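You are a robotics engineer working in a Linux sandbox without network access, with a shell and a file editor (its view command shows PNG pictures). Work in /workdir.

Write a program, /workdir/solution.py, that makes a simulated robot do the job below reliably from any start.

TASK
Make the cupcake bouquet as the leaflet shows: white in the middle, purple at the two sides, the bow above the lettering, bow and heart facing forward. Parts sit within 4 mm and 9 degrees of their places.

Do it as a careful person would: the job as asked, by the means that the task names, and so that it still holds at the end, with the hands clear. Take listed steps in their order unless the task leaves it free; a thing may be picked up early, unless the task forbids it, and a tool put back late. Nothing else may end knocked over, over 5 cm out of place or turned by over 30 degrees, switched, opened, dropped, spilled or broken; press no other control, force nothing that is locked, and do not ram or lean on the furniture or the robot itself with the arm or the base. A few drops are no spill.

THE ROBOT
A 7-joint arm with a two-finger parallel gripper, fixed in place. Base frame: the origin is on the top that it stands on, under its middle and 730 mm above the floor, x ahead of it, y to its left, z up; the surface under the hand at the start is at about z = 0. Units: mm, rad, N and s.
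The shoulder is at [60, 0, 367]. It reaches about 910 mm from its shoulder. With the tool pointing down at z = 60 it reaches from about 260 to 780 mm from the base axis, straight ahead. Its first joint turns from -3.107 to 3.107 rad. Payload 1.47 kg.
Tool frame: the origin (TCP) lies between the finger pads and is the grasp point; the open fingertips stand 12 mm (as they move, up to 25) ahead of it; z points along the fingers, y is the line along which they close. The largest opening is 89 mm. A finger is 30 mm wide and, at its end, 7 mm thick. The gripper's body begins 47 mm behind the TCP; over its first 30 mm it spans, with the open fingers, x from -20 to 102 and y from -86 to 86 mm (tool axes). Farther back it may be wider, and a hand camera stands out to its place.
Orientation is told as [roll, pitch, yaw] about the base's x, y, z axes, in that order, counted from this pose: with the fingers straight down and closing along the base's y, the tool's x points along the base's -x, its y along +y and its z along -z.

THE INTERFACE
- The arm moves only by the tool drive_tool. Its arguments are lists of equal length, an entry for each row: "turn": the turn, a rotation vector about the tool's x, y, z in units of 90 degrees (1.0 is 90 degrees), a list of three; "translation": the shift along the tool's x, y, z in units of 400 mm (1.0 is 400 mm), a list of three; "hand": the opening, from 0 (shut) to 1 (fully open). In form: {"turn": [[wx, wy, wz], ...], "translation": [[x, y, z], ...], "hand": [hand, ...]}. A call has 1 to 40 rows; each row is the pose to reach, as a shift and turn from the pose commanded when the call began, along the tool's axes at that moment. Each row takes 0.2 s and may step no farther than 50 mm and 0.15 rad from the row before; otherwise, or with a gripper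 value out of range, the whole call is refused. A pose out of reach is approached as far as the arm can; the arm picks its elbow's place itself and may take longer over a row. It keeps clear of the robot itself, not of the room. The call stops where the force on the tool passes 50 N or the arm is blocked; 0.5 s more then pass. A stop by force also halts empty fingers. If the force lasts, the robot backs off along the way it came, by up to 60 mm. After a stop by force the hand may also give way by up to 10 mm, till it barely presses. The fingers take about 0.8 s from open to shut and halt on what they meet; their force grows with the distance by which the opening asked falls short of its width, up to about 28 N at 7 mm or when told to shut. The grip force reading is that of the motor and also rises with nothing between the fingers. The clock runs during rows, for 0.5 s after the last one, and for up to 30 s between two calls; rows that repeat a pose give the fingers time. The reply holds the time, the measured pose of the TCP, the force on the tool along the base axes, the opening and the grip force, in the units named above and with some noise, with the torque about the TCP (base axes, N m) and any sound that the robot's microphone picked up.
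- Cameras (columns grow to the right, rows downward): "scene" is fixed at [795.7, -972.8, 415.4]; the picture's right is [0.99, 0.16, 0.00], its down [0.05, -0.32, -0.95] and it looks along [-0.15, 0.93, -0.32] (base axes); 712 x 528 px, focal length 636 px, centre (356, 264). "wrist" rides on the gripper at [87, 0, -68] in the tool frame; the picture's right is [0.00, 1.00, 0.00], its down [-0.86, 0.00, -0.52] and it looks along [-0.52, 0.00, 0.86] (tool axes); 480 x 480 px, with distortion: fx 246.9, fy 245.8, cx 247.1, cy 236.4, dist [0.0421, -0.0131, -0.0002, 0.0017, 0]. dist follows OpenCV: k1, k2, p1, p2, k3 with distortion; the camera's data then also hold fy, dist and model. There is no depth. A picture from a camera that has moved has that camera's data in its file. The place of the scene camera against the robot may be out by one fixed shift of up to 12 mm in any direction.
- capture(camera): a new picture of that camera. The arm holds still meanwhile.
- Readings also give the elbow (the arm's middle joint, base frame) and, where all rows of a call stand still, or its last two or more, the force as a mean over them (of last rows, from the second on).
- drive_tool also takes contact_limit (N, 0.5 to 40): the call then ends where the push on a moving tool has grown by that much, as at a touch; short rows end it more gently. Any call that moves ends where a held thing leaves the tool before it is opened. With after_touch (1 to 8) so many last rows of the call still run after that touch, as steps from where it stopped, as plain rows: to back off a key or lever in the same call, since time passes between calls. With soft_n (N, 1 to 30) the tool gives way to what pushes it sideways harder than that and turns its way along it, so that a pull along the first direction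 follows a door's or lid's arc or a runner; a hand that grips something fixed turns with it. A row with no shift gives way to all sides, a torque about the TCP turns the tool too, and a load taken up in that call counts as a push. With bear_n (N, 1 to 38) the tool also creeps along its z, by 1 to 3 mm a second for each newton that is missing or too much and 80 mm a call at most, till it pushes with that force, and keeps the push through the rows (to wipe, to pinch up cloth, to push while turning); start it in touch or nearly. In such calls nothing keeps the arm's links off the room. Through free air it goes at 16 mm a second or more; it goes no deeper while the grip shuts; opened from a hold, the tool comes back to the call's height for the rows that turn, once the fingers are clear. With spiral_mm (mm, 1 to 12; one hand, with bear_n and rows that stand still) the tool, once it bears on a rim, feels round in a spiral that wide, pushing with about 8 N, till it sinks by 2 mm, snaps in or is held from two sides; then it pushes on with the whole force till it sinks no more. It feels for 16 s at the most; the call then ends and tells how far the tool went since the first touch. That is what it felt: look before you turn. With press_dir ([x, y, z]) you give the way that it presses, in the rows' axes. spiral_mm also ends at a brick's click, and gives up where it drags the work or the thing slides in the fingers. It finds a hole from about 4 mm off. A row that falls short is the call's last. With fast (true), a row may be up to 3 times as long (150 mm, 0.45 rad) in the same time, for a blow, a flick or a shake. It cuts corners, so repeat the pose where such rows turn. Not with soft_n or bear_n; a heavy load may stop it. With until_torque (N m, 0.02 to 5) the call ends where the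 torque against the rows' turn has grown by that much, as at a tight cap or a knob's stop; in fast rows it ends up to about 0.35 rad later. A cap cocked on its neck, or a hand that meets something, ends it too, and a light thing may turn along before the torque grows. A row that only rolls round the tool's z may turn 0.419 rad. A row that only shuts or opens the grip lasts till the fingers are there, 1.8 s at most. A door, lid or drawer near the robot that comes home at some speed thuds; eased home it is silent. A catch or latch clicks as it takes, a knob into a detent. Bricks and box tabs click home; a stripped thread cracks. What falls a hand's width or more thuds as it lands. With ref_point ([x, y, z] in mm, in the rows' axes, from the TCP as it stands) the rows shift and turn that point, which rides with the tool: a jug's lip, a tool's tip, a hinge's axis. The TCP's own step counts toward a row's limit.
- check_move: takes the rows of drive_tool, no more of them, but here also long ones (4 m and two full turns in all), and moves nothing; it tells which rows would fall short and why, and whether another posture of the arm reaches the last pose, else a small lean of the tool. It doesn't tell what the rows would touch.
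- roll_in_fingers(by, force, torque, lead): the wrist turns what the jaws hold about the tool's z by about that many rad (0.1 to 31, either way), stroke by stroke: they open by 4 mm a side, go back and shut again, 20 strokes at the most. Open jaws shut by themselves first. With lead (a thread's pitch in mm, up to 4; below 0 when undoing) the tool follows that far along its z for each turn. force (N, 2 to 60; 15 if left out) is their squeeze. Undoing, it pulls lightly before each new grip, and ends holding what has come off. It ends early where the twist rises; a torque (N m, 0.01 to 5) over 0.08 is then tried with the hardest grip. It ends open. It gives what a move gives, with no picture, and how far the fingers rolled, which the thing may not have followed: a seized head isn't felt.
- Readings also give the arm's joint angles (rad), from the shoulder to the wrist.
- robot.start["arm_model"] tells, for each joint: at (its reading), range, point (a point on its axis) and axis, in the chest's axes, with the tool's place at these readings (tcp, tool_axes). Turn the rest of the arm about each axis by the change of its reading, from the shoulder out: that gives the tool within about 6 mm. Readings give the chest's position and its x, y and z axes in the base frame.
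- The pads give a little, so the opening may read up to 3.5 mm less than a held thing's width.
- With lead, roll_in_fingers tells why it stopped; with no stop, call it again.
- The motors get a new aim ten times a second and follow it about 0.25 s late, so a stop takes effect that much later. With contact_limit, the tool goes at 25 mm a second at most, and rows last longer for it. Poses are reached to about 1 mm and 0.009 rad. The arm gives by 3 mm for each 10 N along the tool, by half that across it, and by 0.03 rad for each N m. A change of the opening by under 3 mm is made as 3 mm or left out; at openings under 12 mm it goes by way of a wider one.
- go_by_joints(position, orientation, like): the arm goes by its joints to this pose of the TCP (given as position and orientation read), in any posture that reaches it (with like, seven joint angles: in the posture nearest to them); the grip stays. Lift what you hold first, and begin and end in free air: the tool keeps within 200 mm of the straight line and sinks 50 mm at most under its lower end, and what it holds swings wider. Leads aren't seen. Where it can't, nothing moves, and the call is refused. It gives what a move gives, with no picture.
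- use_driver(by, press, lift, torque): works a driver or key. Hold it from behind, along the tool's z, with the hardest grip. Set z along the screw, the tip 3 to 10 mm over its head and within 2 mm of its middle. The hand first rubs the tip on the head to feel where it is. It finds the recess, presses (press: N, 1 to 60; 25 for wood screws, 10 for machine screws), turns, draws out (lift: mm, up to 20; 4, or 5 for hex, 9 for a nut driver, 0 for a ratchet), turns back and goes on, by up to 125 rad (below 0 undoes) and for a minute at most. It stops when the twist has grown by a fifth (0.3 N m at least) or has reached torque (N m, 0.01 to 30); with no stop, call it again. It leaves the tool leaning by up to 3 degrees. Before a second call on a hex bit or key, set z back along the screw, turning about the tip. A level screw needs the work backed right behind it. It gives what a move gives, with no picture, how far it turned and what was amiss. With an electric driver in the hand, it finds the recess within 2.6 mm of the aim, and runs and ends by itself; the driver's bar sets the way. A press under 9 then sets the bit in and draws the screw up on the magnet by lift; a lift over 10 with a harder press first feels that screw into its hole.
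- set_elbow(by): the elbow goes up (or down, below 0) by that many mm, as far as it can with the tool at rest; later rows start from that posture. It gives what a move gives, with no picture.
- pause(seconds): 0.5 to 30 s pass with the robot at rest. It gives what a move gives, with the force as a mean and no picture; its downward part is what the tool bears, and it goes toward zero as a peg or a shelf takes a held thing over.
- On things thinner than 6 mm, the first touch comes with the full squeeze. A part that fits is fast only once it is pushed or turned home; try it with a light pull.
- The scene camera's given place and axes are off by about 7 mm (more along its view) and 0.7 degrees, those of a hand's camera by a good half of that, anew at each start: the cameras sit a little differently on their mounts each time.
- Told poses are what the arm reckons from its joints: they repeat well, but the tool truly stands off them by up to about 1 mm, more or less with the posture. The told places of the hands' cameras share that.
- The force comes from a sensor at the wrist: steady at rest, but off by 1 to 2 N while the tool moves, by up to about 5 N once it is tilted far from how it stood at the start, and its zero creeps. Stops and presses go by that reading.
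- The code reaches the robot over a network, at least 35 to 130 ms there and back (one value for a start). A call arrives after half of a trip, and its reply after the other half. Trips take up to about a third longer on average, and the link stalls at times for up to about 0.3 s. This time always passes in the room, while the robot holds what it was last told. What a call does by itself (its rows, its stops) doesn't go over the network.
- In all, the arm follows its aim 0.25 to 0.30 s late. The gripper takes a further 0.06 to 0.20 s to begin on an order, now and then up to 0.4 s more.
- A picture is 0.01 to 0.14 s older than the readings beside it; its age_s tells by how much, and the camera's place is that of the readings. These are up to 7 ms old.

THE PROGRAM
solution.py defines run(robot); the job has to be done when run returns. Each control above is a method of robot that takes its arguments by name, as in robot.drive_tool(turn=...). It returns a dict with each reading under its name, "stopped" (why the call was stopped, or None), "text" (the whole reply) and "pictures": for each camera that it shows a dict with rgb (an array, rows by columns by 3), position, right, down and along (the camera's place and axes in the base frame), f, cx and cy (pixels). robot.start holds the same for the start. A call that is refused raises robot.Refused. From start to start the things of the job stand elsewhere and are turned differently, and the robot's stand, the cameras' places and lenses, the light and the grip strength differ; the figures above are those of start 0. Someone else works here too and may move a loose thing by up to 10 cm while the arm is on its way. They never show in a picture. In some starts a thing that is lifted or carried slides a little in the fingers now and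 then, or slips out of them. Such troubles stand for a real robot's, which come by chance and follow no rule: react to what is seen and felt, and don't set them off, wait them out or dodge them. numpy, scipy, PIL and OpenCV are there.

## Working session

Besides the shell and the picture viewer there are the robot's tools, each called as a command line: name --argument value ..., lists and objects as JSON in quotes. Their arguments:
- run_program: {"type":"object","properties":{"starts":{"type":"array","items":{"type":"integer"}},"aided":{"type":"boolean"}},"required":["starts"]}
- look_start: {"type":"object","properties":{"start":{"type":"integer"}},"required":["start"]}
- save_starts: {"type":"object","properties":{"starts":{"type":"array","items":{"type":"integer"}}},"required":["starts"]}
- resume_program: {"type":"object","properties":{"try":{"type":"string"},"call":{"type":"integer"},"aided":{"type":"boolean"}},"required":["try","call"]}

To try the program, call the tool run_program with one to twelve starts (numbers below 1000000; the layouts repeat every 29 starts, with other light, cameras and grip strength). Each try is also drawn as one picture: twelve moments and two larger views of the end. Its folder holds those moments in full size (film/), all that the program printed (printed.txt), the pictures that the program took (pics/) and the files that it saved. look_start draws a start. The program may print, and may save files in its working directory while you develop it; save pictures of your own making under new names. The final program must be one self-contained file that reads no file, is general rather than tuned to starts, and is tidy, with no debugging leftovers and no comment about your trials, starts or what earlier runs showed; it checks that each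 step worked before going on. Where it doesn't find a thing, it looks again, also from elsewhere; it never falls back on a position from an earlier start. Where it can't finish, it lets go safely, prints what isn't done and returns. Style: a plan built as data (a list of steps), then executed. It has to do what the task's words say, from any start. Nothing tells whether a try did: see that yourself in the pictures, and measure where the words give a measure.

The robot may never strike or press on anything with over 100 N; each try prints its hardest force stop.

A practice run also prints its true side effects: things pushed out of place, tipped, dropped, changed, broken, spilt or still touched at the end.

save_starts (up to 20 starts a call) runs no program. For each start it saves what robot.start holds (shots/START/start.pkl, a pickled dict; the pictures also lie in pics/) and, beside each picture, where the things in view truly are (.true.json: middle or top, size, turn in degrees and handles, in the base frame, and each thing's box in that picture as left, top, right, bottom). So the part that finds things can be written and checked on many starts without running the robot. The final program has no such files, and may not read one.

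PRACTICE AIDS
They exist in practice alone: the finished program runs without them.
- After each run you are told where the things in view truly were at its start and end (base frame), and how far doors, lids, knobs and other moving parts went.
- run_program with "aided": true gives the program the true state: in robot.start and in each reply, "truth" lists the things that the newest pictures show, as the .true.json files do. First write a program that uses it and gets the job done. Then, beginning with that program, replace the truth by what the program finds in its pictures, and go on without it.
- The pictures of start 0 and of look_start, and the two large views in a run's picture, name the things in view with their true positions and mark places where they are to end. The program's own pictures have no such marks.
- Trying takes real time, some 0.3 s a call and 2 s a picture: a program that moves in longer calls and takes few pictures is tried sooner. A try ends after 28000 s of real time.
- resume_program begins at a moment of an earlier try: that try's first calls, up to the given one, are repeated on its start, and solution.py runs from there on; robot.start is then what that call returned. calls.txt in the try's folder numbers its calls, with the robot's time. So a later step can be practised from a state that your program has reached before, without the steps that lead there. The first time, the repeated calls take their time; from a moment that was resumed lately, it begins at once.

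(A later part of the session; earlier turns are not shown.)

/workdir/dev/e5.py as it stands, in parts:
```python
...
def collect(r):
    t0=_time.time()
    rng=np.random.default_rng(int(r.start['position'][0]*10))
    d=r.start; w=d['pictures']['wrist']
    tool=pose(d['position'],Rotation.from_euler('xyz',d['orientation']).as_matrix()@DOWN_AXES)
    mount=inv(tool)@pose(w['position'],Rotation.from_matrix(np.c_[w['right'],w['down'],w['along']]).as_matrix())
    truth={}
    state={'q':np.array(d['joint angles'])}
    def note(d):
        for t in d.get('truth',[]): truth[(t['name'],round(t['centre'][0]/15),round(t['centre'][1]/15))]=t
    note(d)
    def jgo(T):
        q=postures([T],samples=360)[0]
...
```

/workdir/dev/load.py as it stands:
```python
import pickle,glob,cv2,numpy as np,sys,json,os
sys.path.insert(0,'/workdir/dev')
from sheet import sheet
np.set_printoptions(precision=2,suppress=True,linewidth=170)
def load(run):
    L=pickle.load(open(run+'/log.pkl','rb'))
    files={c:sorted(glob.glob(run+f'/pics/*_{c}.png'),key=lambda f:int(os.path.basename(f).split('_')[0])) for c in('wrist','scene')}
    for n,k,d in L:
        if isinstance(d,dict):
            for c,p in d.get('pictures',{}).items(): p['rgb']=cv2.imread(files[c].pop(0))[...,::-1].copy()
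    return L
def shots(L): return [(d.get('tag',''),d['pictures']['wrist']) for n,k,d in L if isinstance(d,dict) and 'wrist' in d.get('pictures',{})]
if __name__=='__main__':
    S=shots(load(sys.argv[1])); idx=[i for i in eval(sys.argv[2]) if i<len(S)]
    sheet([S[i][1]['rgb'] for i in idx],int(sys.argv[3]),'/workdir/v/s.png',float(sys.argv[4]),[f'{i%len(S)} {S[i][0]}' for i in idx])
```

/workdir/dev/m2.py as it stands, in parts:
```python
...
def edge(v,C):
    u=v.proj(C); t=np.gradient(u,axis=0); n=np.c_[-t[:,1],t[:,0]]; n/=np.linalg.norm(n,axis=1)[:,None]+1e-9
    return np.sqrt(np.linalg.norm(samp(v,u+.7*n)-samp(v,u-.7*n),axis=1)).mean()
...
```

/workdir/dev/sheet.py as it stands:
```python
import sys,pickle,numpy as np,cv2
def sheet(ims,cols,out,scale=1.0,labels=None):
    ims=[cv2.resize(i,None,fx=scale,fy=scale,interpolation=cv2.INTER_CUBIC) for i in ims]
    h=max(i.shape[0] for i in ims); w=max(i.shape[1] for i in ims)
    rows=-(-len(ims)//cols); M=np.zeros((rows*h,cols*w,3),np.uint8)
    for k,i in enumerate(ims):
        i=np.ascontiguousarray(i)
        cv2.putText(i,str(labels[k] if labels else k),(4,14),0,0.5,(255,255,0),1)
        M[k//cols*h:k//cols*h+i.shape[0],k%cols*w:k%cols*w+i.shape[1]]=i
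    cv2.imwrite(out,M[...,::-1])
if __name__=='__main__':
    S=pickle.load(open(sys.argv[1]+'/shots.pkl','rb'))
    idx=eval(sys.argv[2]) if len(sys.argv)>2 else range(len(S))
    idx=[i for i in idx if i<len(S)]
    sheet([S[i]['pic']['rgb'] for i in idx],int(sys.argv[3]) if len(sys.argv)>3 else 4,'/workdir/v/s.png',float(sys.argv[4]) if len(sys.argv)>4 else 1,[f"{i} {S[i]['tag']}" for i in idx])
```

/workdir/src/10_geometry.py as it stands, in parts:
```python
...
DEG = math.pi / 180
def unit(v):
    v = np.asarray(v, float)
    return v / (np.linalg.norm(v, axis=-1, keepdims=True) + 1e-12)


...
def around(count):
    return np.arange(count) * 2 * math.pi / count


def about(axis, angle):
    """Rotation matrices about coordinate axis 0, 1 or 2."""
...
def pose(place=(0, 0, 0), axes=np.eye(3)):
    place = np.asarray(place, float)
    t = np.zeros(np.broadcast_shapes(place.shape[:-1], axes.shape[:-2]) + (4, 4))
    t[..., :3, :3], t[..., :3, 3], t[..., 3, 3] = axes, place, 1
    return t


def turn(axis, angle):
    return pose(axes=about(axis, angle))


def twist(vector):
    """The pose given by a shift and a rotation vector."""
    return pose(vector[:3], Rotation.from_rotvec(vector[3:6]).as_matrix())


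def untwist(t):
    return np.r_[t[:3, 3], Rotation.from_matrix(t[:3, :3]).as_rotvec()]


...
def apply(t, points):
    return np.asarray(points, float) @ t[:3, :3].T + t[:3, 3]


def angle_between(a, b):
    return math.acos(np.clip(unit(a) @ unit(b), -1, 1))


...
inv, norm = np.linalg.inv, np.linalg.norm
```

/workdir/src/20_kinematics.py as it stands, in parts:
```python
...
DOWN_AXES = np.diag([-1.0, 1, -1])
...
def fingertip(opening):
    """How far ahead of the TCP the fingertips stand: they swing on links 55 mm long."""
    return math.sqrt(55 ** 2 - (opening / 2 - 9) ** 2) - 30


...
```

View /workdir/v/s.png

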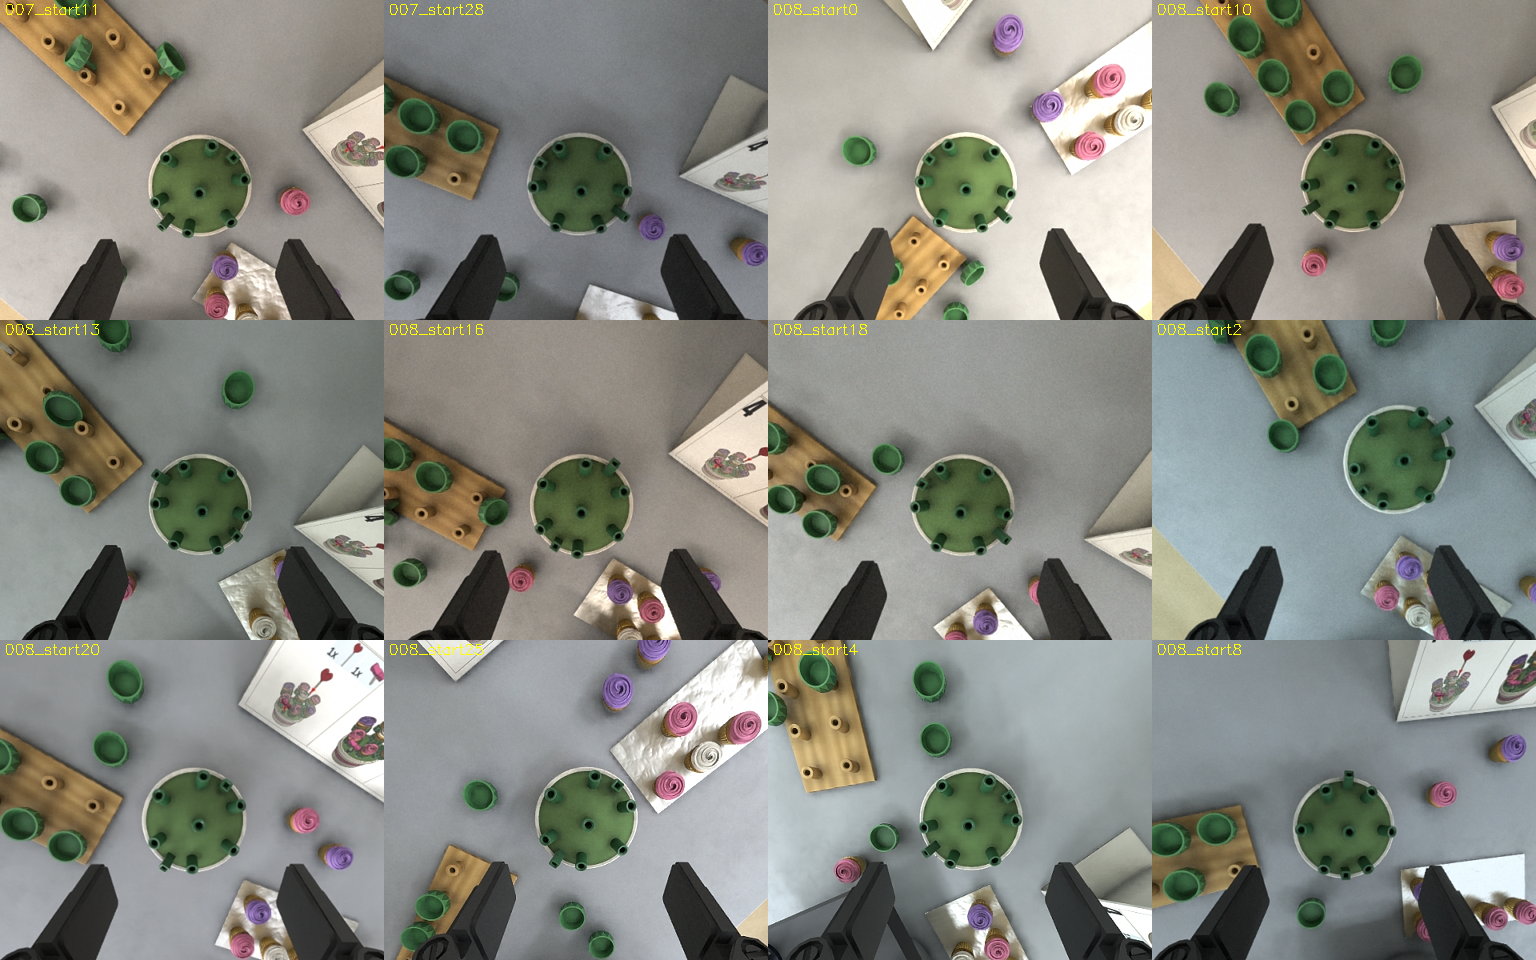

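```bash
cd /workdir && cat > dev/c2.py <<'E'
import sys,glob; sys.path.insert(0,'dev')
from load import *
for r in ['runs/008_start2','runs/008_start16','runs/008_start0']:
    S=shots(load(r)); print(r)
    for t,p in S[::2]:
        im=p['rgb'].astype(float); b=np.median(im[450:478,150:330].reshape(-1,3),0)
        px=im[:280:3,::3].reshape(-1,3); s=1-px.min(1)/(px.max(1)+1); m=(s<.25)&(px.max(1)<245)&(px.min(1)>50)
        g=np.median(px[m]/px[m].mean(1)[:,None],0)
        f=np.median(im[415:425,5:25].reshape(-1,3),0)
        print('  ',t[:8].ljust(8),b,b/b.mean(),'grey',g,round(m.mean(),2),np.median(px[m]),'finger',f)
E
python3 dev/c2.py
```

```text
runs/008_start2
            [156. 171. 170.] [0.94 1.03 1.03] grey [0.91 1.03 1.06] 0.82 154.0 finger [161.  173.5 171.5]
   survey   [150. 167. 167.] [0.93 1.04 1.04] grey [0.91 1.03 1.06] 0.82 142.0 finger [151.5 170.  175. ]
   survey   [203. 225. 229.] [0.93 1.03 1.05] grey [1.06 1.07 0.87] 0.95 150.0 finger [147.5 145.  109. ]
   survey   [241. 255. 255.] [0.96 1.02 1.02] grey [1.07 1.07 0.86] 0.84 152.0 finger [139. 137. 104.]
   survey   [203. 223. 225.] [0.94 1.03 1.04] grey [0.92 1.03 1.05] 0.9 159.0 finger [175. 173. 135.]
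   survey   [160. 179. 179.] [0.93 1.04 1.04] grey [0.94 1.04 1.02] 0.91 145.0 finger [56.5 77.5 54. ]
   pot      [158. 176. 177.] [0.93 1.03 1.04] grey [0.91 1.03 1.06] 0.64 144.0 finger [121.5 106.5  69. ]
   pot      [165. 183. 184.] [0.93 1.03 1.04] grey [0.91 1.03 1.06] 0.78 147.0 finger [181.5 182.  149. ]
   white ro [188. 209. 214.] [0.92 1.03 1.05] grey [0.91 1.03 1.06] 0.79 137.0 finger [181. 178. 139.]
   pink bow [197. 219. 225.] [0.92 1.02 1.05] grey [0.91 1.03 1.06] 0.63 142.0 finger [52. 99. 63.]
runs/008_start16
            [155. 143. 130.] [1.09 1.   0.91] grey [1.06 1.   0.93] 0.76 134.0 finger [49.5 45.5 38.5]
   survey   [171. 162. 150.] [1.06 1.01 0.93] grey [1.06 1.   0.94] 0.71 144.0 finger [49.5 46.5 43. ]
   survey   [169. 159. 147.] [1.07 1.   0.93] grey [1.05 1.   0.95] 0.38 144.0 finger [62. 57. 52.]
   survey   [234. 223. 211.] [1.05 1.   0.95] grey [1.05 1.   0.95] 0.0 149.0 finger [82. 75. 71.]
   survey   [163. 155. 144.] [1.06 1.01 0.94] grey [1.05 1.   0.95] 0.57 137.0 finger [68.5 60.  53. ]
   survey   [180. 170. 156.] [1.07 1.01 0.92] grey [1.08 1.01 0.92] 0.86 155.0 finger [51.5 46.  39. ]
   pot      [127. 122. 110.] [1.06 1.02 0.92] grey [1.06 1.   0.94] 0.7 120.0 finger [48.  41.  36.5]
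   pot      [172. 168. 161.] [1.03 1.01 0.96] grey [1.06 1.   0.94] 0.59 127.0 finger [63.  59.5 57. ]
   green st [169. 160. 149.] [1.06 1.   0.94] grey [1.05 1.   0.95] 0.83 164.0 finger [110.  82. 125.]
   green st [111. 106.  97.] [1.06 1.01 0.93] grey [1.06 1.   0.94] 0.56 120.0 finger [53.  50.5 47. ]
   pink ros [131. 121. 110.] [1.09 1.   0.91] grey [1.06 1.   0.94] 0.77 132.0 finger [202.  197.  192.5]
   pink bow [133. 120. 107.] [1.11 1.   0.89] grey [1.06 1.   0.94] 0.69 123.0 finger [173. 147. 106.]
runs/008_start0
            [214. 209. 196.] [1.04 1.01 0.95] grey [1.03 1.01 0.96] 0.75 163.0 finger [67. 65. 60.]
   survey   [238. 232. 214.] [1.04 1.02 0.94] grey [1.03 1.01 0.96] 0.76 178.0 finger [62. 59. 53.]
   survey   [255. 255. 252.] [1.   1.   0.99] grey [1.03 1.01 0.96] 0.49 216.0 finger [77. 72. 64.]
   survey   [255. 255. 255.] [1. 1. 1.] grey [1.02 1.01 0.97] 0.03 192.0 finger [93. 88. 82.]
   survey   [255. 255. 239.] [1.02 1.02 0.96] grey [1.03 1.01 0.96] 0.74 185.0 finger [63. 60. 54.]
   survey   [205. 200. 185.] [1.04 1.02 0.94] grey [1.03 1.02 0.96] 0.87 166.0 finger [49. 47. 42.]
   pot      [252. 242. 224.] [1.05 1.01 0.94] grey [1.03 1.01 0.96] 0.66 179.0 finger [61. 59. 53.]
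   pot      [202. 198. 185.] [1.04 1.02 0.95] grey [1.03 1.01 0.96] 0.63 179.0 finger [57. 54. 50.]
   green st [222. 214. 194.] [1.06 1.02 0.92] grey [1.04 1.01 0.96] 0.5 176.0 finger [149.  150.  148.5]
   pink ros [227. 218. 200.] [1.06 1.01 0.93] grey [1.04 1.01 0.96] 0.74 182.0 finger [219.5 127.  149. ]
```

```bash
cd /workdir && python3 - <<'E'
import pickle,numpy as np,sys
sys.path.insert(0,'dev')
from sheet import sheet
S=pickle.load(open('runs/004_start12/shots.pkl','rb'))
print([(i,s['tag'],s['rest'].get('opening')) for i,s in enumerate(S)])
ims=[S[i]['pic']['rgb'][60:340,110:390] for i in range(14,22)]
sheet(ims,4,'v/s.png',1.5,list(range(14,22)))
E
```

```text
[(0, 'g89', None), (1, 'g89', None), (2, 'g60', None), (3, 'g60', None), (4, 'g50', None), (5, 'g50', None), (6, 'g30', None), (7, 'g30', None), (8, 'g12', None), (9, 'g12', None), (10, 'g0', None), (11, 'g0', None), (12, 'side', None), (13, 'side0', None), (14, 'o', None), (15, 'o', None), (16, 'o', None), (17, 'o', None), (18, 'o', None), (19, 'o', None), (20, 'o', None), (21, 'o', None), (22, 'o', None)]
```

View /workdir/v/s.png

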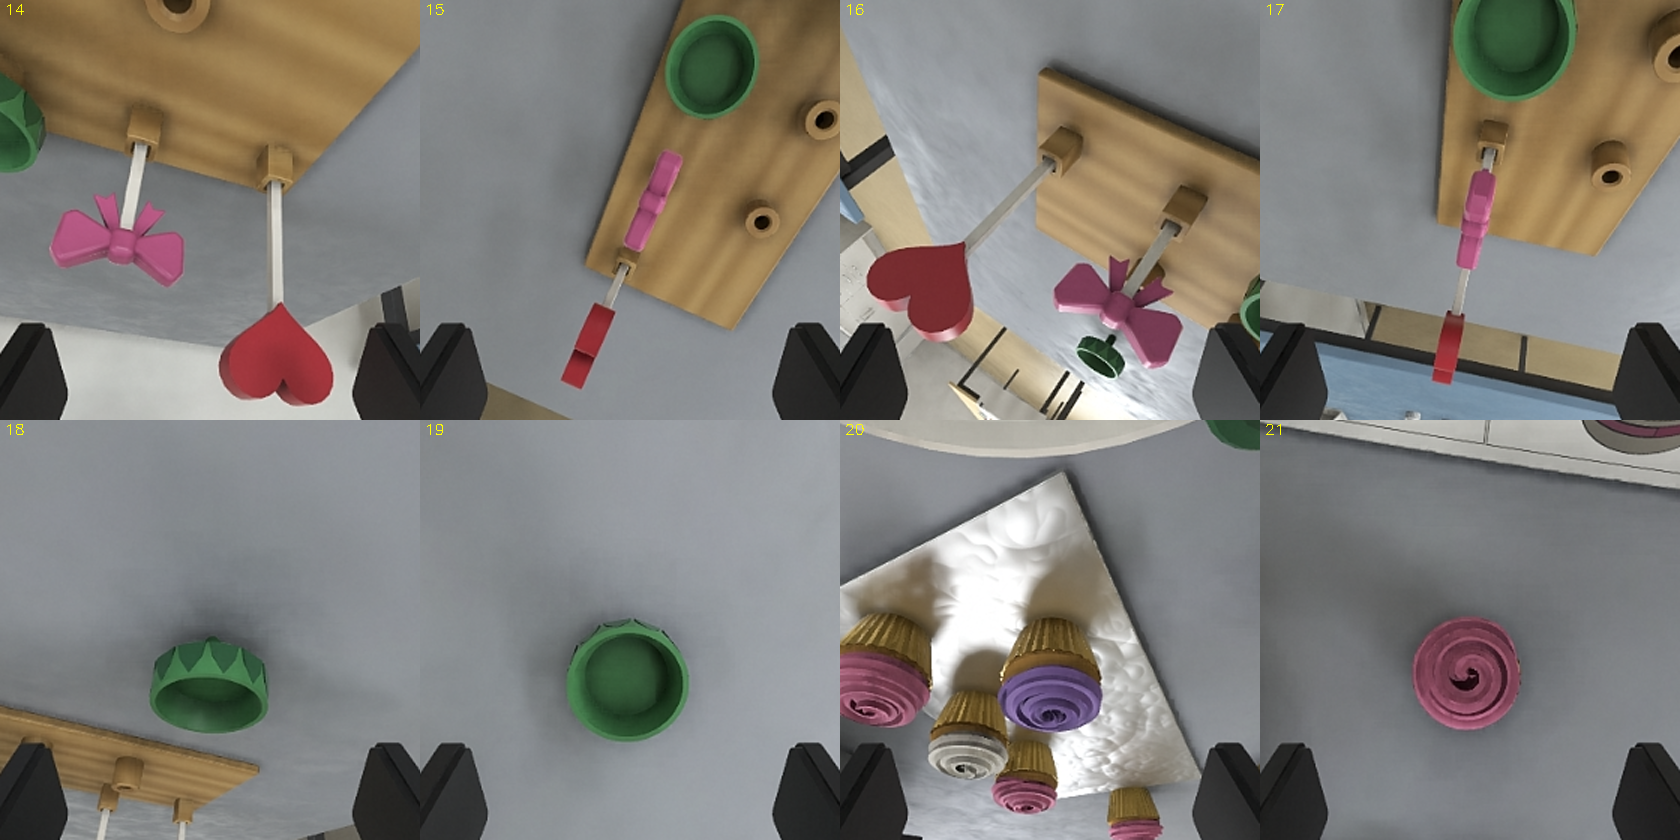

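```bash
cd /workdir && cat > src/30_shapes.py <<'E'


# ---------------------------------------------------------------- shapes, made of convex parts

DIRECTIONS = np.array([Z, -Z] + [about(2, a) @ about(1, b) @ Z for a in around(24) for b in around(24)[1:12]])
FAR = 45.0  # clearances above this are not told apart


class Part:
    """A convex piece of a thing. The outlines of traced parts are sought in the pictures.

    A part of the colour 'hollow' is the dark mouth of an opening and is seen from one side only.
    """

    def __init__(self, points, colour=None, traced=True, facing=None, layer=0):
        self.points, self.colour, self.facing, self.layer = points, colour, facing, layer
        self.traced = traced and colour is not None
        self.centre = (points.min(0) + points.max(0)) / 2
        self.radius = norm(points - self.centre, axis=1).max()
        self.support = (points @ DIRECTIONS.T).max(0)


def lathe(*profile, sides=32):
    return np.array([(r * math.cos(a), r * math.sin(a), z) for r, z in profile for a in around(sides)])


def block(xs, ys, zs):
    return np.array(list(itertools.product(xs, ys, zs)), float)


def slab(outline, thickness, side=1):
    return np.array([(side * x, y, z) for x, z in outline for y in (-thickness / 2, thickness / 2)])


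class Kind:
    """A sort of thing. Its frame has the origin at its foot and z along its axis."""

    def __init__(self, name, parts, middle):
        self.name, self.parts, self.middle = name, parts, np.array([0, 0, middle], float)
        self.radius = max(norm(p.points - self.middle, axis=1).max() for p in parts)


class Thing:
    def __init__(self, kind, at):
        self.kind, self.pose = kind, at

    @property
    def middle(self):
        return apply(self.pose, self.kind.middle)

    @property
    def axis(self):
        return self.pose[:3, 2]


def socket(azimuth, radius, height, tilt):
    """The frame of a socket's mouth on the pot, whose lettering faces -y."""
    return turn(2, (azimuth + 90) * DEG) @ pose((0, -radius, height), about(0, tilt * DEG))


ROUND_SOCKETS = {'right': socket(0, 66.2, 99.9, 24), 'back right': socket(60, 66.2, 99.9, 24),
                 'back left': socket(120, 66.2, 99.9, 24), 'left': socket(180, 66.2, 99.9, 24),
                 'front left': socket(240, 66.2, 99.9, 24), 'front right': socket(300, 66.2, 99.9, 24),
                 'middle': socket(0, 0, 117.5, 0)}
SQUARE_SOCKETS = {'back': socket(90, 66.5, 96.7, 0), 'front': socket(270, 81.0, 93.0, 35)}
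SOCKETS = {**ROUND_SOCKETS, **SQUARE_SOCKETS}


def pot_parts():
    parts = [Part(lathe((66, 0), (81, 62), (81, 69))),
             Part(lathe((74.2, 69.2), (56, 80), (38, 87), (19, 91.5), sides=64), 'olive', layer=-20)]
    for name, mouth in SOCKETS.items():
        if name in ROUND_SOCKETS:
            tube, hole = lathe((8.5, -22), (8.5, 0)), lathe((4.6, -2.7))
        else:
            tube, hole = block((-6.5, 6.5), (-6.5, 6.5), (-22, 0)), block((-3.5, 3.5), (-3.5, 3.5), [-2.2])
        parts += [Part(apply(mouth, tube), 'green', traced=False),
                  Part(apply(mouth, hole), 'hollow', facing=mouth[:3, 2])]
    return parts


def cupcake(colour):
    return Kind(colour + ' cupcake', [Part(lathe((18, 0), (24.5, 25), (24, 29)), 'golden'),
                                      Part(lathe((22.5, 31), (23.5, 34), (20, 41), (12, 47)), colour)], 28)


def stick(length):
    return Part(block((-3, 3), (-3, 3), (0, length)), 'white')


HEART_LOBE = [(0, 91), (21, 113), (24.3, 119), (25, 124), (23.5, 130), (19, 134.6), (13, 136), (7, 134.5), (2.5, 131), (0, 126)]
BOW_WING = [(4, 74), (22, 65), (28, 69), (28, 89), (22, 93), (4, 84)]
BOW_TAIL = [(1, 72), (6, 56), (15, 59), (6, 73)]
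POSTS = [(x, y) for x in (-70, 0, 70, 140) for y in (-37, 37)] + [(-145, 37)]

POT = Kind('pot', pot_parts(), 80)
CUP = Kind('stem cup', [Part(lathe((4, 0), (4, 20)), 'green'), Part(lathe((24.5, 20), (25, 37)), 'green'),
                        Part(lathe((22.5, 37)), 'hollow', facing=Z)], 28.5)
WHITE, PINK, PURPLE = cupcake('white'), cupcake('pink'), cupcake('purple')
HEART = Kind('heart', [stick(92)] + [Part(slab(HEART_LOBE, 12, side), 'red') for side in (1, -1)], 120)
BOW = Kind('bow', [stick(72), Part(block((-5.5, 5.5), (-7, 7), (72, 86)), 'pink')]
           + [Part(slab(outline, thickness, side), 'pink')
              for outline, thickness in ((BOW_WING, 10), (BOW_TAIL, 3)) for side in (1, -1)], 79)
RACK = Kind('rack', [Part(block((-170, 170), (-70, 70), (0, 8)), 'wood', layer=-200)]
            + [Part(lathe((10, 8), (10, 30), sides=12) + (x, y, 0), 'wood', traced=False) for x, y in POSTS], 8)
STAND = Thing(Kind('stand', [Part(points) for points in (
    block((-130, 141), (-126, 216), (85, 119)), lathe((112, 0), (112, 85)),
    lathe((64, 119), (52, 300)) + (60, 0, 0), lathe((80, 300), (80, 430)) + (60, 0, 0),
    lathe((32, 119), (32, 1500)) + (-100, 170, 0))], 200), np.eye(4))


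def clearance(centres, radii, things):
    """The least gap between balls (..., k) and the table or any of the things."""
    radii = np.broadcast_to(radii, centres.shape[:-1]).ravel()
    flat = centres.reshape(-1, 3)
    gap = np.minimum(flat[:, 2] - radii, FAR)
    for thing in things:
        near = np.flatnonzero(norm(flat - thing.middle, axis=1) - radii - thing.kind.radius < gap)
        local = apply(inv(thing.pose), flat[near])
        for part in thing.kind.parts:
            close = norm(local - part.centre, axis=1) - radii[near] - part.radius < gap[near]
            if part.facing is None and close.any():
                i = near[close]
                gap[i] = np.minimum(gap[i], (local[close] @ DIRECTIONS.T - part.support).max(1) - radii[i])
    return gap.reshape(centres.shape[:-1]).min(-1)
E
cat > src/40_vision.py <<'E'


# ---------------------------------------------------------------- pictures

COLOURS = {'green': (140, 30, 0.25), 'olive': (92, 22, 0.25), 'leaf': (120, 45, 0.2), 'pink': (335, 20, 0.2),
           'red': (357, 12, 0.5), 'purple': (272, 27, 0.2), 'wood': (35, 15, 0.35),
           'golden': (38, 16, 0.5)}  # hue, its spread (degrees), least saturation
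LENS_SPREAD = np.array([4, 4, 5, 0.01, 0.01, 0.01, 0.01, 1.5, 1.5])


def likeness(rgb, colour):
    """How well white-balanced pixels match a named colour, from 0 to 1."""
    pixels = np.ascontiguousarray(rgb, np.float32).reshape(1, -1, 3)
    hue, saturation, value = cv2.cvtColor(pixels, cv2.COLOR_RGB2HSV)[0].T.reshape((3,) + rgb.shape[:-1])
    if colour == 'white':
        return np.clip((0.33 - saturation) / 0.12, 0, 1) * np.clip((value - 55) / 30, 0, 1)
    centre, spread, least = COLOURS[colour]
    off = np.abs((hue - centre + 180) % 360 - 180)
    return (np.clip((spread - off) / 10 + 0.5, 0, 1) * np.clip((saturation - least) / 0.12 + 0.5, 0, 1)
            * np.clip(saturation * value / 5 - 1, 0, 1))


def camera_pose(picture):
    axes = np.c_[picture['right'], picture['down'], picture['along']]
    return pose(picture['position'], Rotation.from_matrix(axes).as_matrix())


class Lens:
    """What holds for all pictures of the wrist camera: its mount, its colour cast and its errors."""

    def __init__(self, picture, tool):
        self.mount = inv(tool) @ camera_pose(picture)
        self.focal = np.array([picture['f'], picture['fy']])
        self.centre = np.array([picture['cx'], picture['cy']])
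        self.distortion = picture['dist']
        self.error = np.zeros(9)  # shift, turn, focal length, centre
        pixels = cv2.blur(picture['rgb'].astype(np.float32), (5, 5)) + 1
        tints = pixels / pixels.mean(2, keepdims=True)
        housing = np.median(tints[-25:, 150:330], (0, 1))
        grey = (np.abs(tints - housing).max(2) < 0.07) & (pixels.max(2) < 245) & (pixels.min(2) > 30)
        self.cast = np.median(tints[grey], 0) if grey.any() else housing

    def project(self, camera, points, error=None):
        """Pixels of points, far off the picture for those that are out of sight."""
        error = self.error if error is None else error
        axes = camera[:3, :3] @ cv2.Rodrigues(error[3:6])[0]
        local = (points - apply(camera, error[:3])) @ axes
        depth = np.maximum(local[..., 2], np.hypot(local[..., 0], local[..., 1]) / 8 + 1e-6)
        x, y = local[..., 0] / depth, local[..., 1] / depth
        k1, k2, p1, p2, k3 = self.distortion
        r = np.minimum(x * x + y * y, 2.2)
        gain = 1 + r * (k1 + r * (k2 + r * k3))
        bent = np.stack([x * gain + 2 * p1 * x * y + p2 * (r + 2 * x * x),
                         y * gain + 2 * p2 * x * y + p1 * (r + 2 * y * y)], -1)
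        return bent * self.focal * (1 + error[6]) + self.centre + error[7:9]


def gripper_shapes(opening):
    """Convex pieces, in tool axes, of what the wrist camera sees of the gripper."""
    half, tip = opening / 2, fingertip(opening)
    end = block((-15, 15), (half, half + 7), [tip])
    root = block((-15, 15), (half, half + 15), [tip - 40])
    joint = block((-16, 16), (half, half + 24), (tip - 38, tip - 62))
    knuckle = block((-16, 16), (half + 20, half + 46), (tip - 72, tip - 95))
    side = [np.r_[end, root], np.r_[joint, knuckle], np.r_[joint, block((-16, 16), (8, 30), [-50])]]
    return side + [points * (1, -1, 1) for points in side] + [block((-24, 26), (-75, 75), (-46, -68))]


def paint(canvas, pixels, value):
    cv2.fillConvexPoly(canvas, cv2.convexHull(np.round(pixels * 16).astype(np.int32)), value, shift=4)


def sample(image, pixels, smooth=True):
    grid = pixels.astype(np.float32).reshape(len(pixels), -1, 2)
    found = cv2.remap(image, grid, None, cv2.INTER_LINEAR if smooth else cv2.INTER_NEAREST)
    return found.reshape(pixels.shape[:-1] + image.shape[2:])


class View:
    """One picture of the wrist camera."""

    def __init__(self, picture, lens, opening):
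        self.lens, self.camera = lens, camera_pose(picture)
        self.eye = self.camera[:3, 3]
        self.tool = self.camera @ inv(lens.mount)
        self.rgb = cv2.GaussianBlur(picture['rgb'].astype(np.float32), (0, 0), 0.6) / lens.cast
        free = np.ones(self.rgb.shape[:2], np.uint8)
        for points in gripper_shapes(opening):
            paint(free, self.project(apply(self.tool, points)), 0)
        self.free = cv2.erode(free, np.ones((3, 3)), borderValue=0)

    def project(self, points, error=None):
        return self.lens.project(self.camera, points, error)

    def shows(self, point):
        return bool(sample(self.free, self.project(point[None]), smooth=False)[0])

    def layers(self, thing, others):
        """Which part each pixel shows: 0 if unknown, 1 for the background, 2 + i for part i of the thing."""
        sight = thing.middle - self.eye
        stack = []
        for other in [thing] + others:
            line = other.middle - self.eye
            if angle_between(sight, line) > 1.3 * (thing.kind.radius / norm(sight) + other.kind.radius / norm(line)):
                continue
            rank = 0
            for i, part in enumerate(other.kind.parts):
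                centre = apply(other.pose, part.centre)
                if part.facing is None:
                    rank = centre[2] - 0.3 * norm(centre - self.eye) + part.layer
                elif unit(self.eye - centre) @ other.pose[:3, :3] @ part.facing < 0.1 + 2.5 / part.radius:
                    continue
                stack.append((rank, 2 + i if other is thing else 0, apply(other.pose, part.points)))
        canvas, begun = np.ones_like(self.free), False
        for _, label, points in sorted(stack, key=lambda entry: entry[0]):
            begun = begun or label > 0
            if begun:
                paint(canvas, self.project(points), label)
        return canvas * self.free


# ---------------------------------------------------------------- fitting shapes to pictures

Edges = namedtuple('Edges', 'view points normals pixels found')


def outline(view, thing, part):
    """Points along a part's outline, in the thing's frame, with their outward directions in the picture."""
    pixels = view.project(apply(thing.pose, part.points))
    ring = cv2.convexHull(pixels.astype(np.float32), returnPoints=False)[:, 0]
    after = np.roll(ring, -1)
    sides = pixels[after] - pixels[ring]
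    ends = np.r_[0, np.cumsum(norm(sides, axis=1) + 1e-9)]
    count = int(np.clip(ends[-1] / 3, 14, 70))
    side, share = np.divmod(np.interp((np.arange(count) + 0.5) / count * ends[-1], ends, np.arange(len(ends))), 1)
    side, share = side.astype(int), share[:, None]
    points = part.points[ring[side]] * (1 - share) + part.points[after[side]] * share
    return points, unit(sides[side, ::-1] * (1, -1))


def edge_strength(profiles, colour):
    """How much each place on colour profiles, running outward in half pixels, looks like a part's edge."""
    slope = profiles[:, 5:-3] - profiles[:, 3:-5]
    if colour == 'hollow':
        return np.maximum(slope[..., 1], 0) * likeness(profiles[:, 6:-2], 'green') * 3
    match = likeness(profiles, colour)
    beyond = match[:, 8:] * (0.7 if colour == 'white' else 1)
    return norm(slope, axis=2) * match[:, :-8] * (1 - beyond)


def find_edges(view, thing, others, reach):
    """Seeks the visible outline of a thing up to `reach` mm from where its pose puts it."""
    canvas = view.layers(thing, others)
    colours = np.array(['unknown', 'background'] + [str(part.colour) for part in thing.kind.parts])
    span = max(2.0, reach * view.lens.focal[0] / norm(thing.middle - view.eye))
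    steps = np.arange(-round(2 * span) - 4, round(2 * span) + 5) / 2
    rows = [(np.zeros((0, 3)), np.zeros((0, 2)), np.zeros((0, 2)), np.zeros(0, bool))]
    for i, part in enumerate(thing.kind.parts):
        if not part.traced:
            continue
        points, normals = outline(view, thing, part)
        pixels = view.project(apply(thing.pose, points))
        inside, outside = (sample(canvas, pixels + normals * s, smooth=False) for s in (-1.0, 2.5))
        own = (inside == 2 + i) | ((inside == 3 + i) & (colours[inside] == 'hollow'))
        seen = own & (outside > 0) & (colours[outside] != part.colour) & (colours[outside] != 'hollow')
        if not seen.any():
            continue
        points, normals, pixels = points[seen], normals[seen], pixels[seen]
        strength = edge_strength(sample(view.rgb, pixels[:, None] + normals[:, None] * steps[:, None]), part.colour)
        before, peak, after = strength[:, :-2], strength[:, 1:-1], strength[:, 2:]
        worth = np.sqrt(peak) * (peak >= before) * (peak >= after) * (peak > 3) / (1 + (steps[5:-5] / span) ** 2)
        best = np.arange(len(points)), worth.argmax(1)
        offset = steps[5:-5][best[1]] + (after - before)[best] / np.maximum(4 * (2 * peak - before - after)[best], 1e-3)
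        found = worth[best] > 0
        rows.append((points, normals, pixels + normals * (offset * found)[:, None], found))
    return Edges(view, *(np.concatenate(column) for column in zip(*rows)))


def misses(edges, at, error=None):
    """How many pixels the edges that were found lie off the outline of a thing at the given pose."""
    return np.concatenate([((e.view.project(apply(at, e.points), error) - e.pixels) * e.normals).sum(1)[e.found]
                           for e in edges] + [np.zeros(0)])


def fit(thing, views, others, spread, reach, calibrate=False):
    """The thing, moved so that its outlines lie on the edges in the views.

    `spread` tells how far it may be off, as a shift and a turn in its own axes.
    With `calibrate`, the errors of the lens are estimated along with it.
    """
    lens, pivot = views[0].lens, pose(thing.kind.middle)
    scale = np.r_[spread, LENS_SPREAD] if calibrate else np.array(spread, float)
    state = np.r_[np.zeros(6), lens.error / LENS_SPREAD][:len(scale)]

    def placed(x):
        return thing.pose @ pivot @ twist(x * scale) @ inv(pivot)

    def residuals(x):
        return misses(edges, placed(x), (x * scale)[6:] if calibrate else None)

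    for _ in range(14):
        edges = [find_edges(view, Thing(thing.kind, placed(state)), others, reach) for view in views]
        miss = residuals(state)
        if len(miss) < 8:
            break
        slopes = np.stack([(residuals(state + 0.01 * step) - miss) * 100 for step in np.eye(len(state))], 1)
        change, left = np.zeros(len(state)), miss
        for _ in range(5):
            noise = max(0.4, 1.5 * np.median(np.abs(left)))
            weighted = slopes.T / (4 * (noise ** 2 + left ** 2))
            change = -np.linalg.solve(weighted @ slopes + np.eye(len(state)), weighted @ miss + state)
            left = miss + slopes @ change
        state = state + change
        if calibrate:
            lens.error = (state * scale)[6:]
        moved = np.abs(left - miss).mean()
        if moved < 0.05 and reach < 2:
            break
        reach *= 0.85 if moved > 1 else 0.5
    return Thing(thing.kind, placed(state))


Evidence = namedtuple('Evidence', 'outline colour area')


def evidence(thing, views, others):
    """The shares of a thing's visible outline and surface that the views bear out, and that surface in mm2."""
    hits = sought = matched = area = 0
    for view in views:
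        edges = find_edges(view, thing, others, 2)
        pixel = norm(thing.middle - view.eye) / view.lens.focal[0]
        hits += np.exp(-0.5 * (misses([edges], thing.pose) / max(0.8, 0.8 / pixel)) ** 2).sum()
        sought += len(edges.found)
        canvas = view.layers(thing, others)
        labels, pixels = canvas[canvas > 1], view.rgb[canvas > 1]
        for i, part in enumerate(thing.kind.parts):
            if part.colour and (labels == 2 + i).any():
                match = likeness(pixels[labels == 2 + i], part.colour.replace('hollow', 'green'))
                matched += match.sum() * pixel ** 2
                area += len(match) * pixel ** 2
    return Evidence(hits / (sought + 1), matched / (area + 1), area)
E
cat > dev/env.py <<'E'
import sys,glob,time,os; sys.path.insert(0,'/workdir/dev')
os.environ['OMP_NUM_THREADS']=os.environ['OPENBLAS_NUM_THREADS']='1'
from load import *
for _f in sorted(glob.glob('/workdir/src/*.py')): exec(compile(open(_f).read(),_f,'exec'))
cv2.setNumThreads(1)
def tool_of(d): return pose(d['position'],Rotation.from_euler('xyz',d['orientation']).as_matrix()@DOWN_AXES)
def views_of(run):
    L=load(run); d=L[0][2]; lens=Lens(d['pictures']['wrist'],tool_of(d)); op=89; V=[]
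    for n,k,d in L:
        if not isinstance(d,dict): continue
        op=d.get('opening',op)
        if 'wrist' in d.get('pictures',{}):
            v=View(d['pictures']['wrist'],lens,op); v.tag=d.get('tag',''); v.truth=d.get('truth',[]); v.pic=d['pictures']['wrist']; v.op=op; V.append(v)
    return lens,V
def draw(v,things,c=None,half=100,k=3,others=[],reach=2,edges=True,gain=1.3):
    u=v.project(np.asarray(c if c is not None else things[0].middle,float)) if half<240 else np.array([240,240.])
    M=np.array([[k,0,-(u[0]-half)*k],[0,k,-(u[1]-half)*k]],float)
    im=cv2.warpAffine(v.pic['rgb']/v.lens.cast*gain+(v.free==0)[...,None]*np.array([0,0,50]),M,(int(2*half*k),)*2,flags=cv2.INTER_CUBIC); im=np.clip(im,0,255).astype(np.uint8)
    def dots(P,col,s):
        for x,y in P@M[:,:2].T+M[:,2]:
            if 0<=x<im.shape[1]-1 and 0<=y<im.shape[0]-1: im[int(y):int(y)+s,int(x):int(x)+s]=col
    for t in things:
        e=find_edges(v,t,[o for o in list(things)+list(others) if o is not t],reach)
        if edges: dots(e.pixels[e.found],(255,255,0),2)
        dots(v.project(apply(t.pose,e.points)),(255,0,0) if t.kind.name not in('heart','bow','pink cupcake') else (0,0,255),2)
    return im
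def true_things(V,name): 
    out={}
    for v in V:
        for t in v.truth:
            if name in t['name']: out[tuple(np.round(np.array(t['centre'][:2])/1).tolist())]=t
    res=[]
    for t in out.values():
        if all(norm(np.subtract(t['centre'],r['centre']))>8 for r in res): res.append(t)
    return res
RUNS=sorted(glob.glob('/workdir/runs/00[78]*'))
E
cat > dev/p1.py <<'E'
from env import *
ims=[];cal={}
for r in RUNS:
    lens,V=views_of(r); P=[v for v in V if v.tag=='pot']
    t=true_things(P[-1:],'pot')[0]; P=[v for v in P if norm(np.subtract(true_things([v],'pot')[0]['centre'],t['centre']))<2]
    T=pose(np.r_[t['centre'][:2],0],about(2,t['yaw']*DEG))@pose((0,3.25,0))
    t0=time.time()
    S=[v for v in V if v.tag=='survey' and v.shows(T[:3,3]+80*Z) and any(norm(np.subtract(x['centre'],t['centre']))<2 for x in true_things([v],'pot'))]
    pot=fit(Thing(POT,T),P+S,[],(10,10,.7,.002,.002,.1),12,True)
    E=[find_edges(v,pot,[],2) for v in P+S]; m=misses(E,pot.pose)
    d=untwist(inv(T)@pot.pose)
    print(r[-7:],len(P),len(S),'err',lens.error[:3],lens.error[3:6]/DEG,round(lens.error[6]*100,2),lens.error[7:],'pot',d[:3],round(d[5]/DEG,2),'med',np.median(abs(m)).round(2),np.array(evidence(pot,P,[])[:2]),round(time.time()-t0,1))
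    cal[r]=(lens.error,pot.pose)
    if len(ims)<6: ims.append(draw(P[len(ims)%len(P)],[pot],half=125,k=2.3))
pickle.dump(cal,open('v/cal.pkl','wb'))
sheet(ims,3,'v/s.png')
E
python3 dev/p1.py
```

```text
start11 4 4 err [-2.02 -5.6   2.25] [-0.03  0.48 -0.12] -0.18 [-0.35 -0.29] pot [-0.66  1.13  0.19] 0.48 med 0.32 [0.91 0.92] 0.2
start28 5 6 err [-1.13 -1.81  4.15] [0.07 0.05 0.22] -0.34 [-0.74 -0.03] pot [ 0.71 -0.14  0.8 ] -0.22 med 0.32 [0.91 0.92] 0.3
_start0 5 7 err [-0.88 -0.75 -1.89] [ 0.09 -0.02 -0.13] -0.7 [-0.07 -0.59] pot [0.87 0.33 0.06] -0.02 med 0.31 [0.93 0.92] 0.3
start10 5 5 err [-0.24  2.21  4.14] [ 0.11 -0.15 -0.03] -1.11 [-2.07 -0.33] pot [-1.04  0.44 -0.06] 0.12 med 0.37 [0.89 0.92] 0.3
start13 5 5 err [-2.88  1.71  1.13] [ 0.26 -0.21 -0.24] -0.55 [-0.74 -0.57] pot [-0.5   0.51  0.65] 0.23 med 0.31 [0.92 0.92] 0.3
start16 5 4 err [-1.2   0.12  2.53] [-0.05 -0.18  0.51] -0.42 [-0.51  0.46] pot [-0.47 -0.58  0.46] -0.09 med 0.34 [0.9  0.92] 0.3
start18 5 5 err [ 3.95 -5.85 -0.33] [0.13 0.   0.79] 0.15 [ 0.06 -0.72] pot [ 1.38 -0.03 -0.3 ] -1.37 med 0.57 [0.4  0.31] 0.6
_start2 3 0 err [-5.7  -0.17 -3.22] [-0.45  0.49 -0.83] 0.06 [-1.73 -0.16] pot [ 1.08  1.45 -0.27] 1.04 med 0.19 [0.92 0.92] 0.1
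start20 5 4 err [-0.21  3.64  6.13] [-0.41 -0.03  0.09] -0.09 [-1.45  0.14] pot [ 0.11 -1.03  1.26] -0.22 med 0.29 [0.9  0.92] 0.3
start25 5 4 err [-2.97  1.46  1.74] [-0.45 -0.31 -0.03] -0.81 [ 0.66 -1.21] pot [ 0.06 -0.3  -0.16] -0.04 med 0.33 [0.91 0.93] 0.3
_start4 4 5 err [-3.26  2.5   3.14] [-0.48  0.17 -0.06] -0.52 [-1.04 -0.25] pot [ 0.99  0.43 -0.28] -0.5 med 0.28 [0.92 0.93] 0.3
_start8 5 6 err [4.05 1.88 0.62] [ 0.42 -0.06 -0.21] -0.58 [ 0.2  -0.89] pot [-0.08  0.89  0.53] -0.08 med 0.31 [0.91 0.92] 0.3
```

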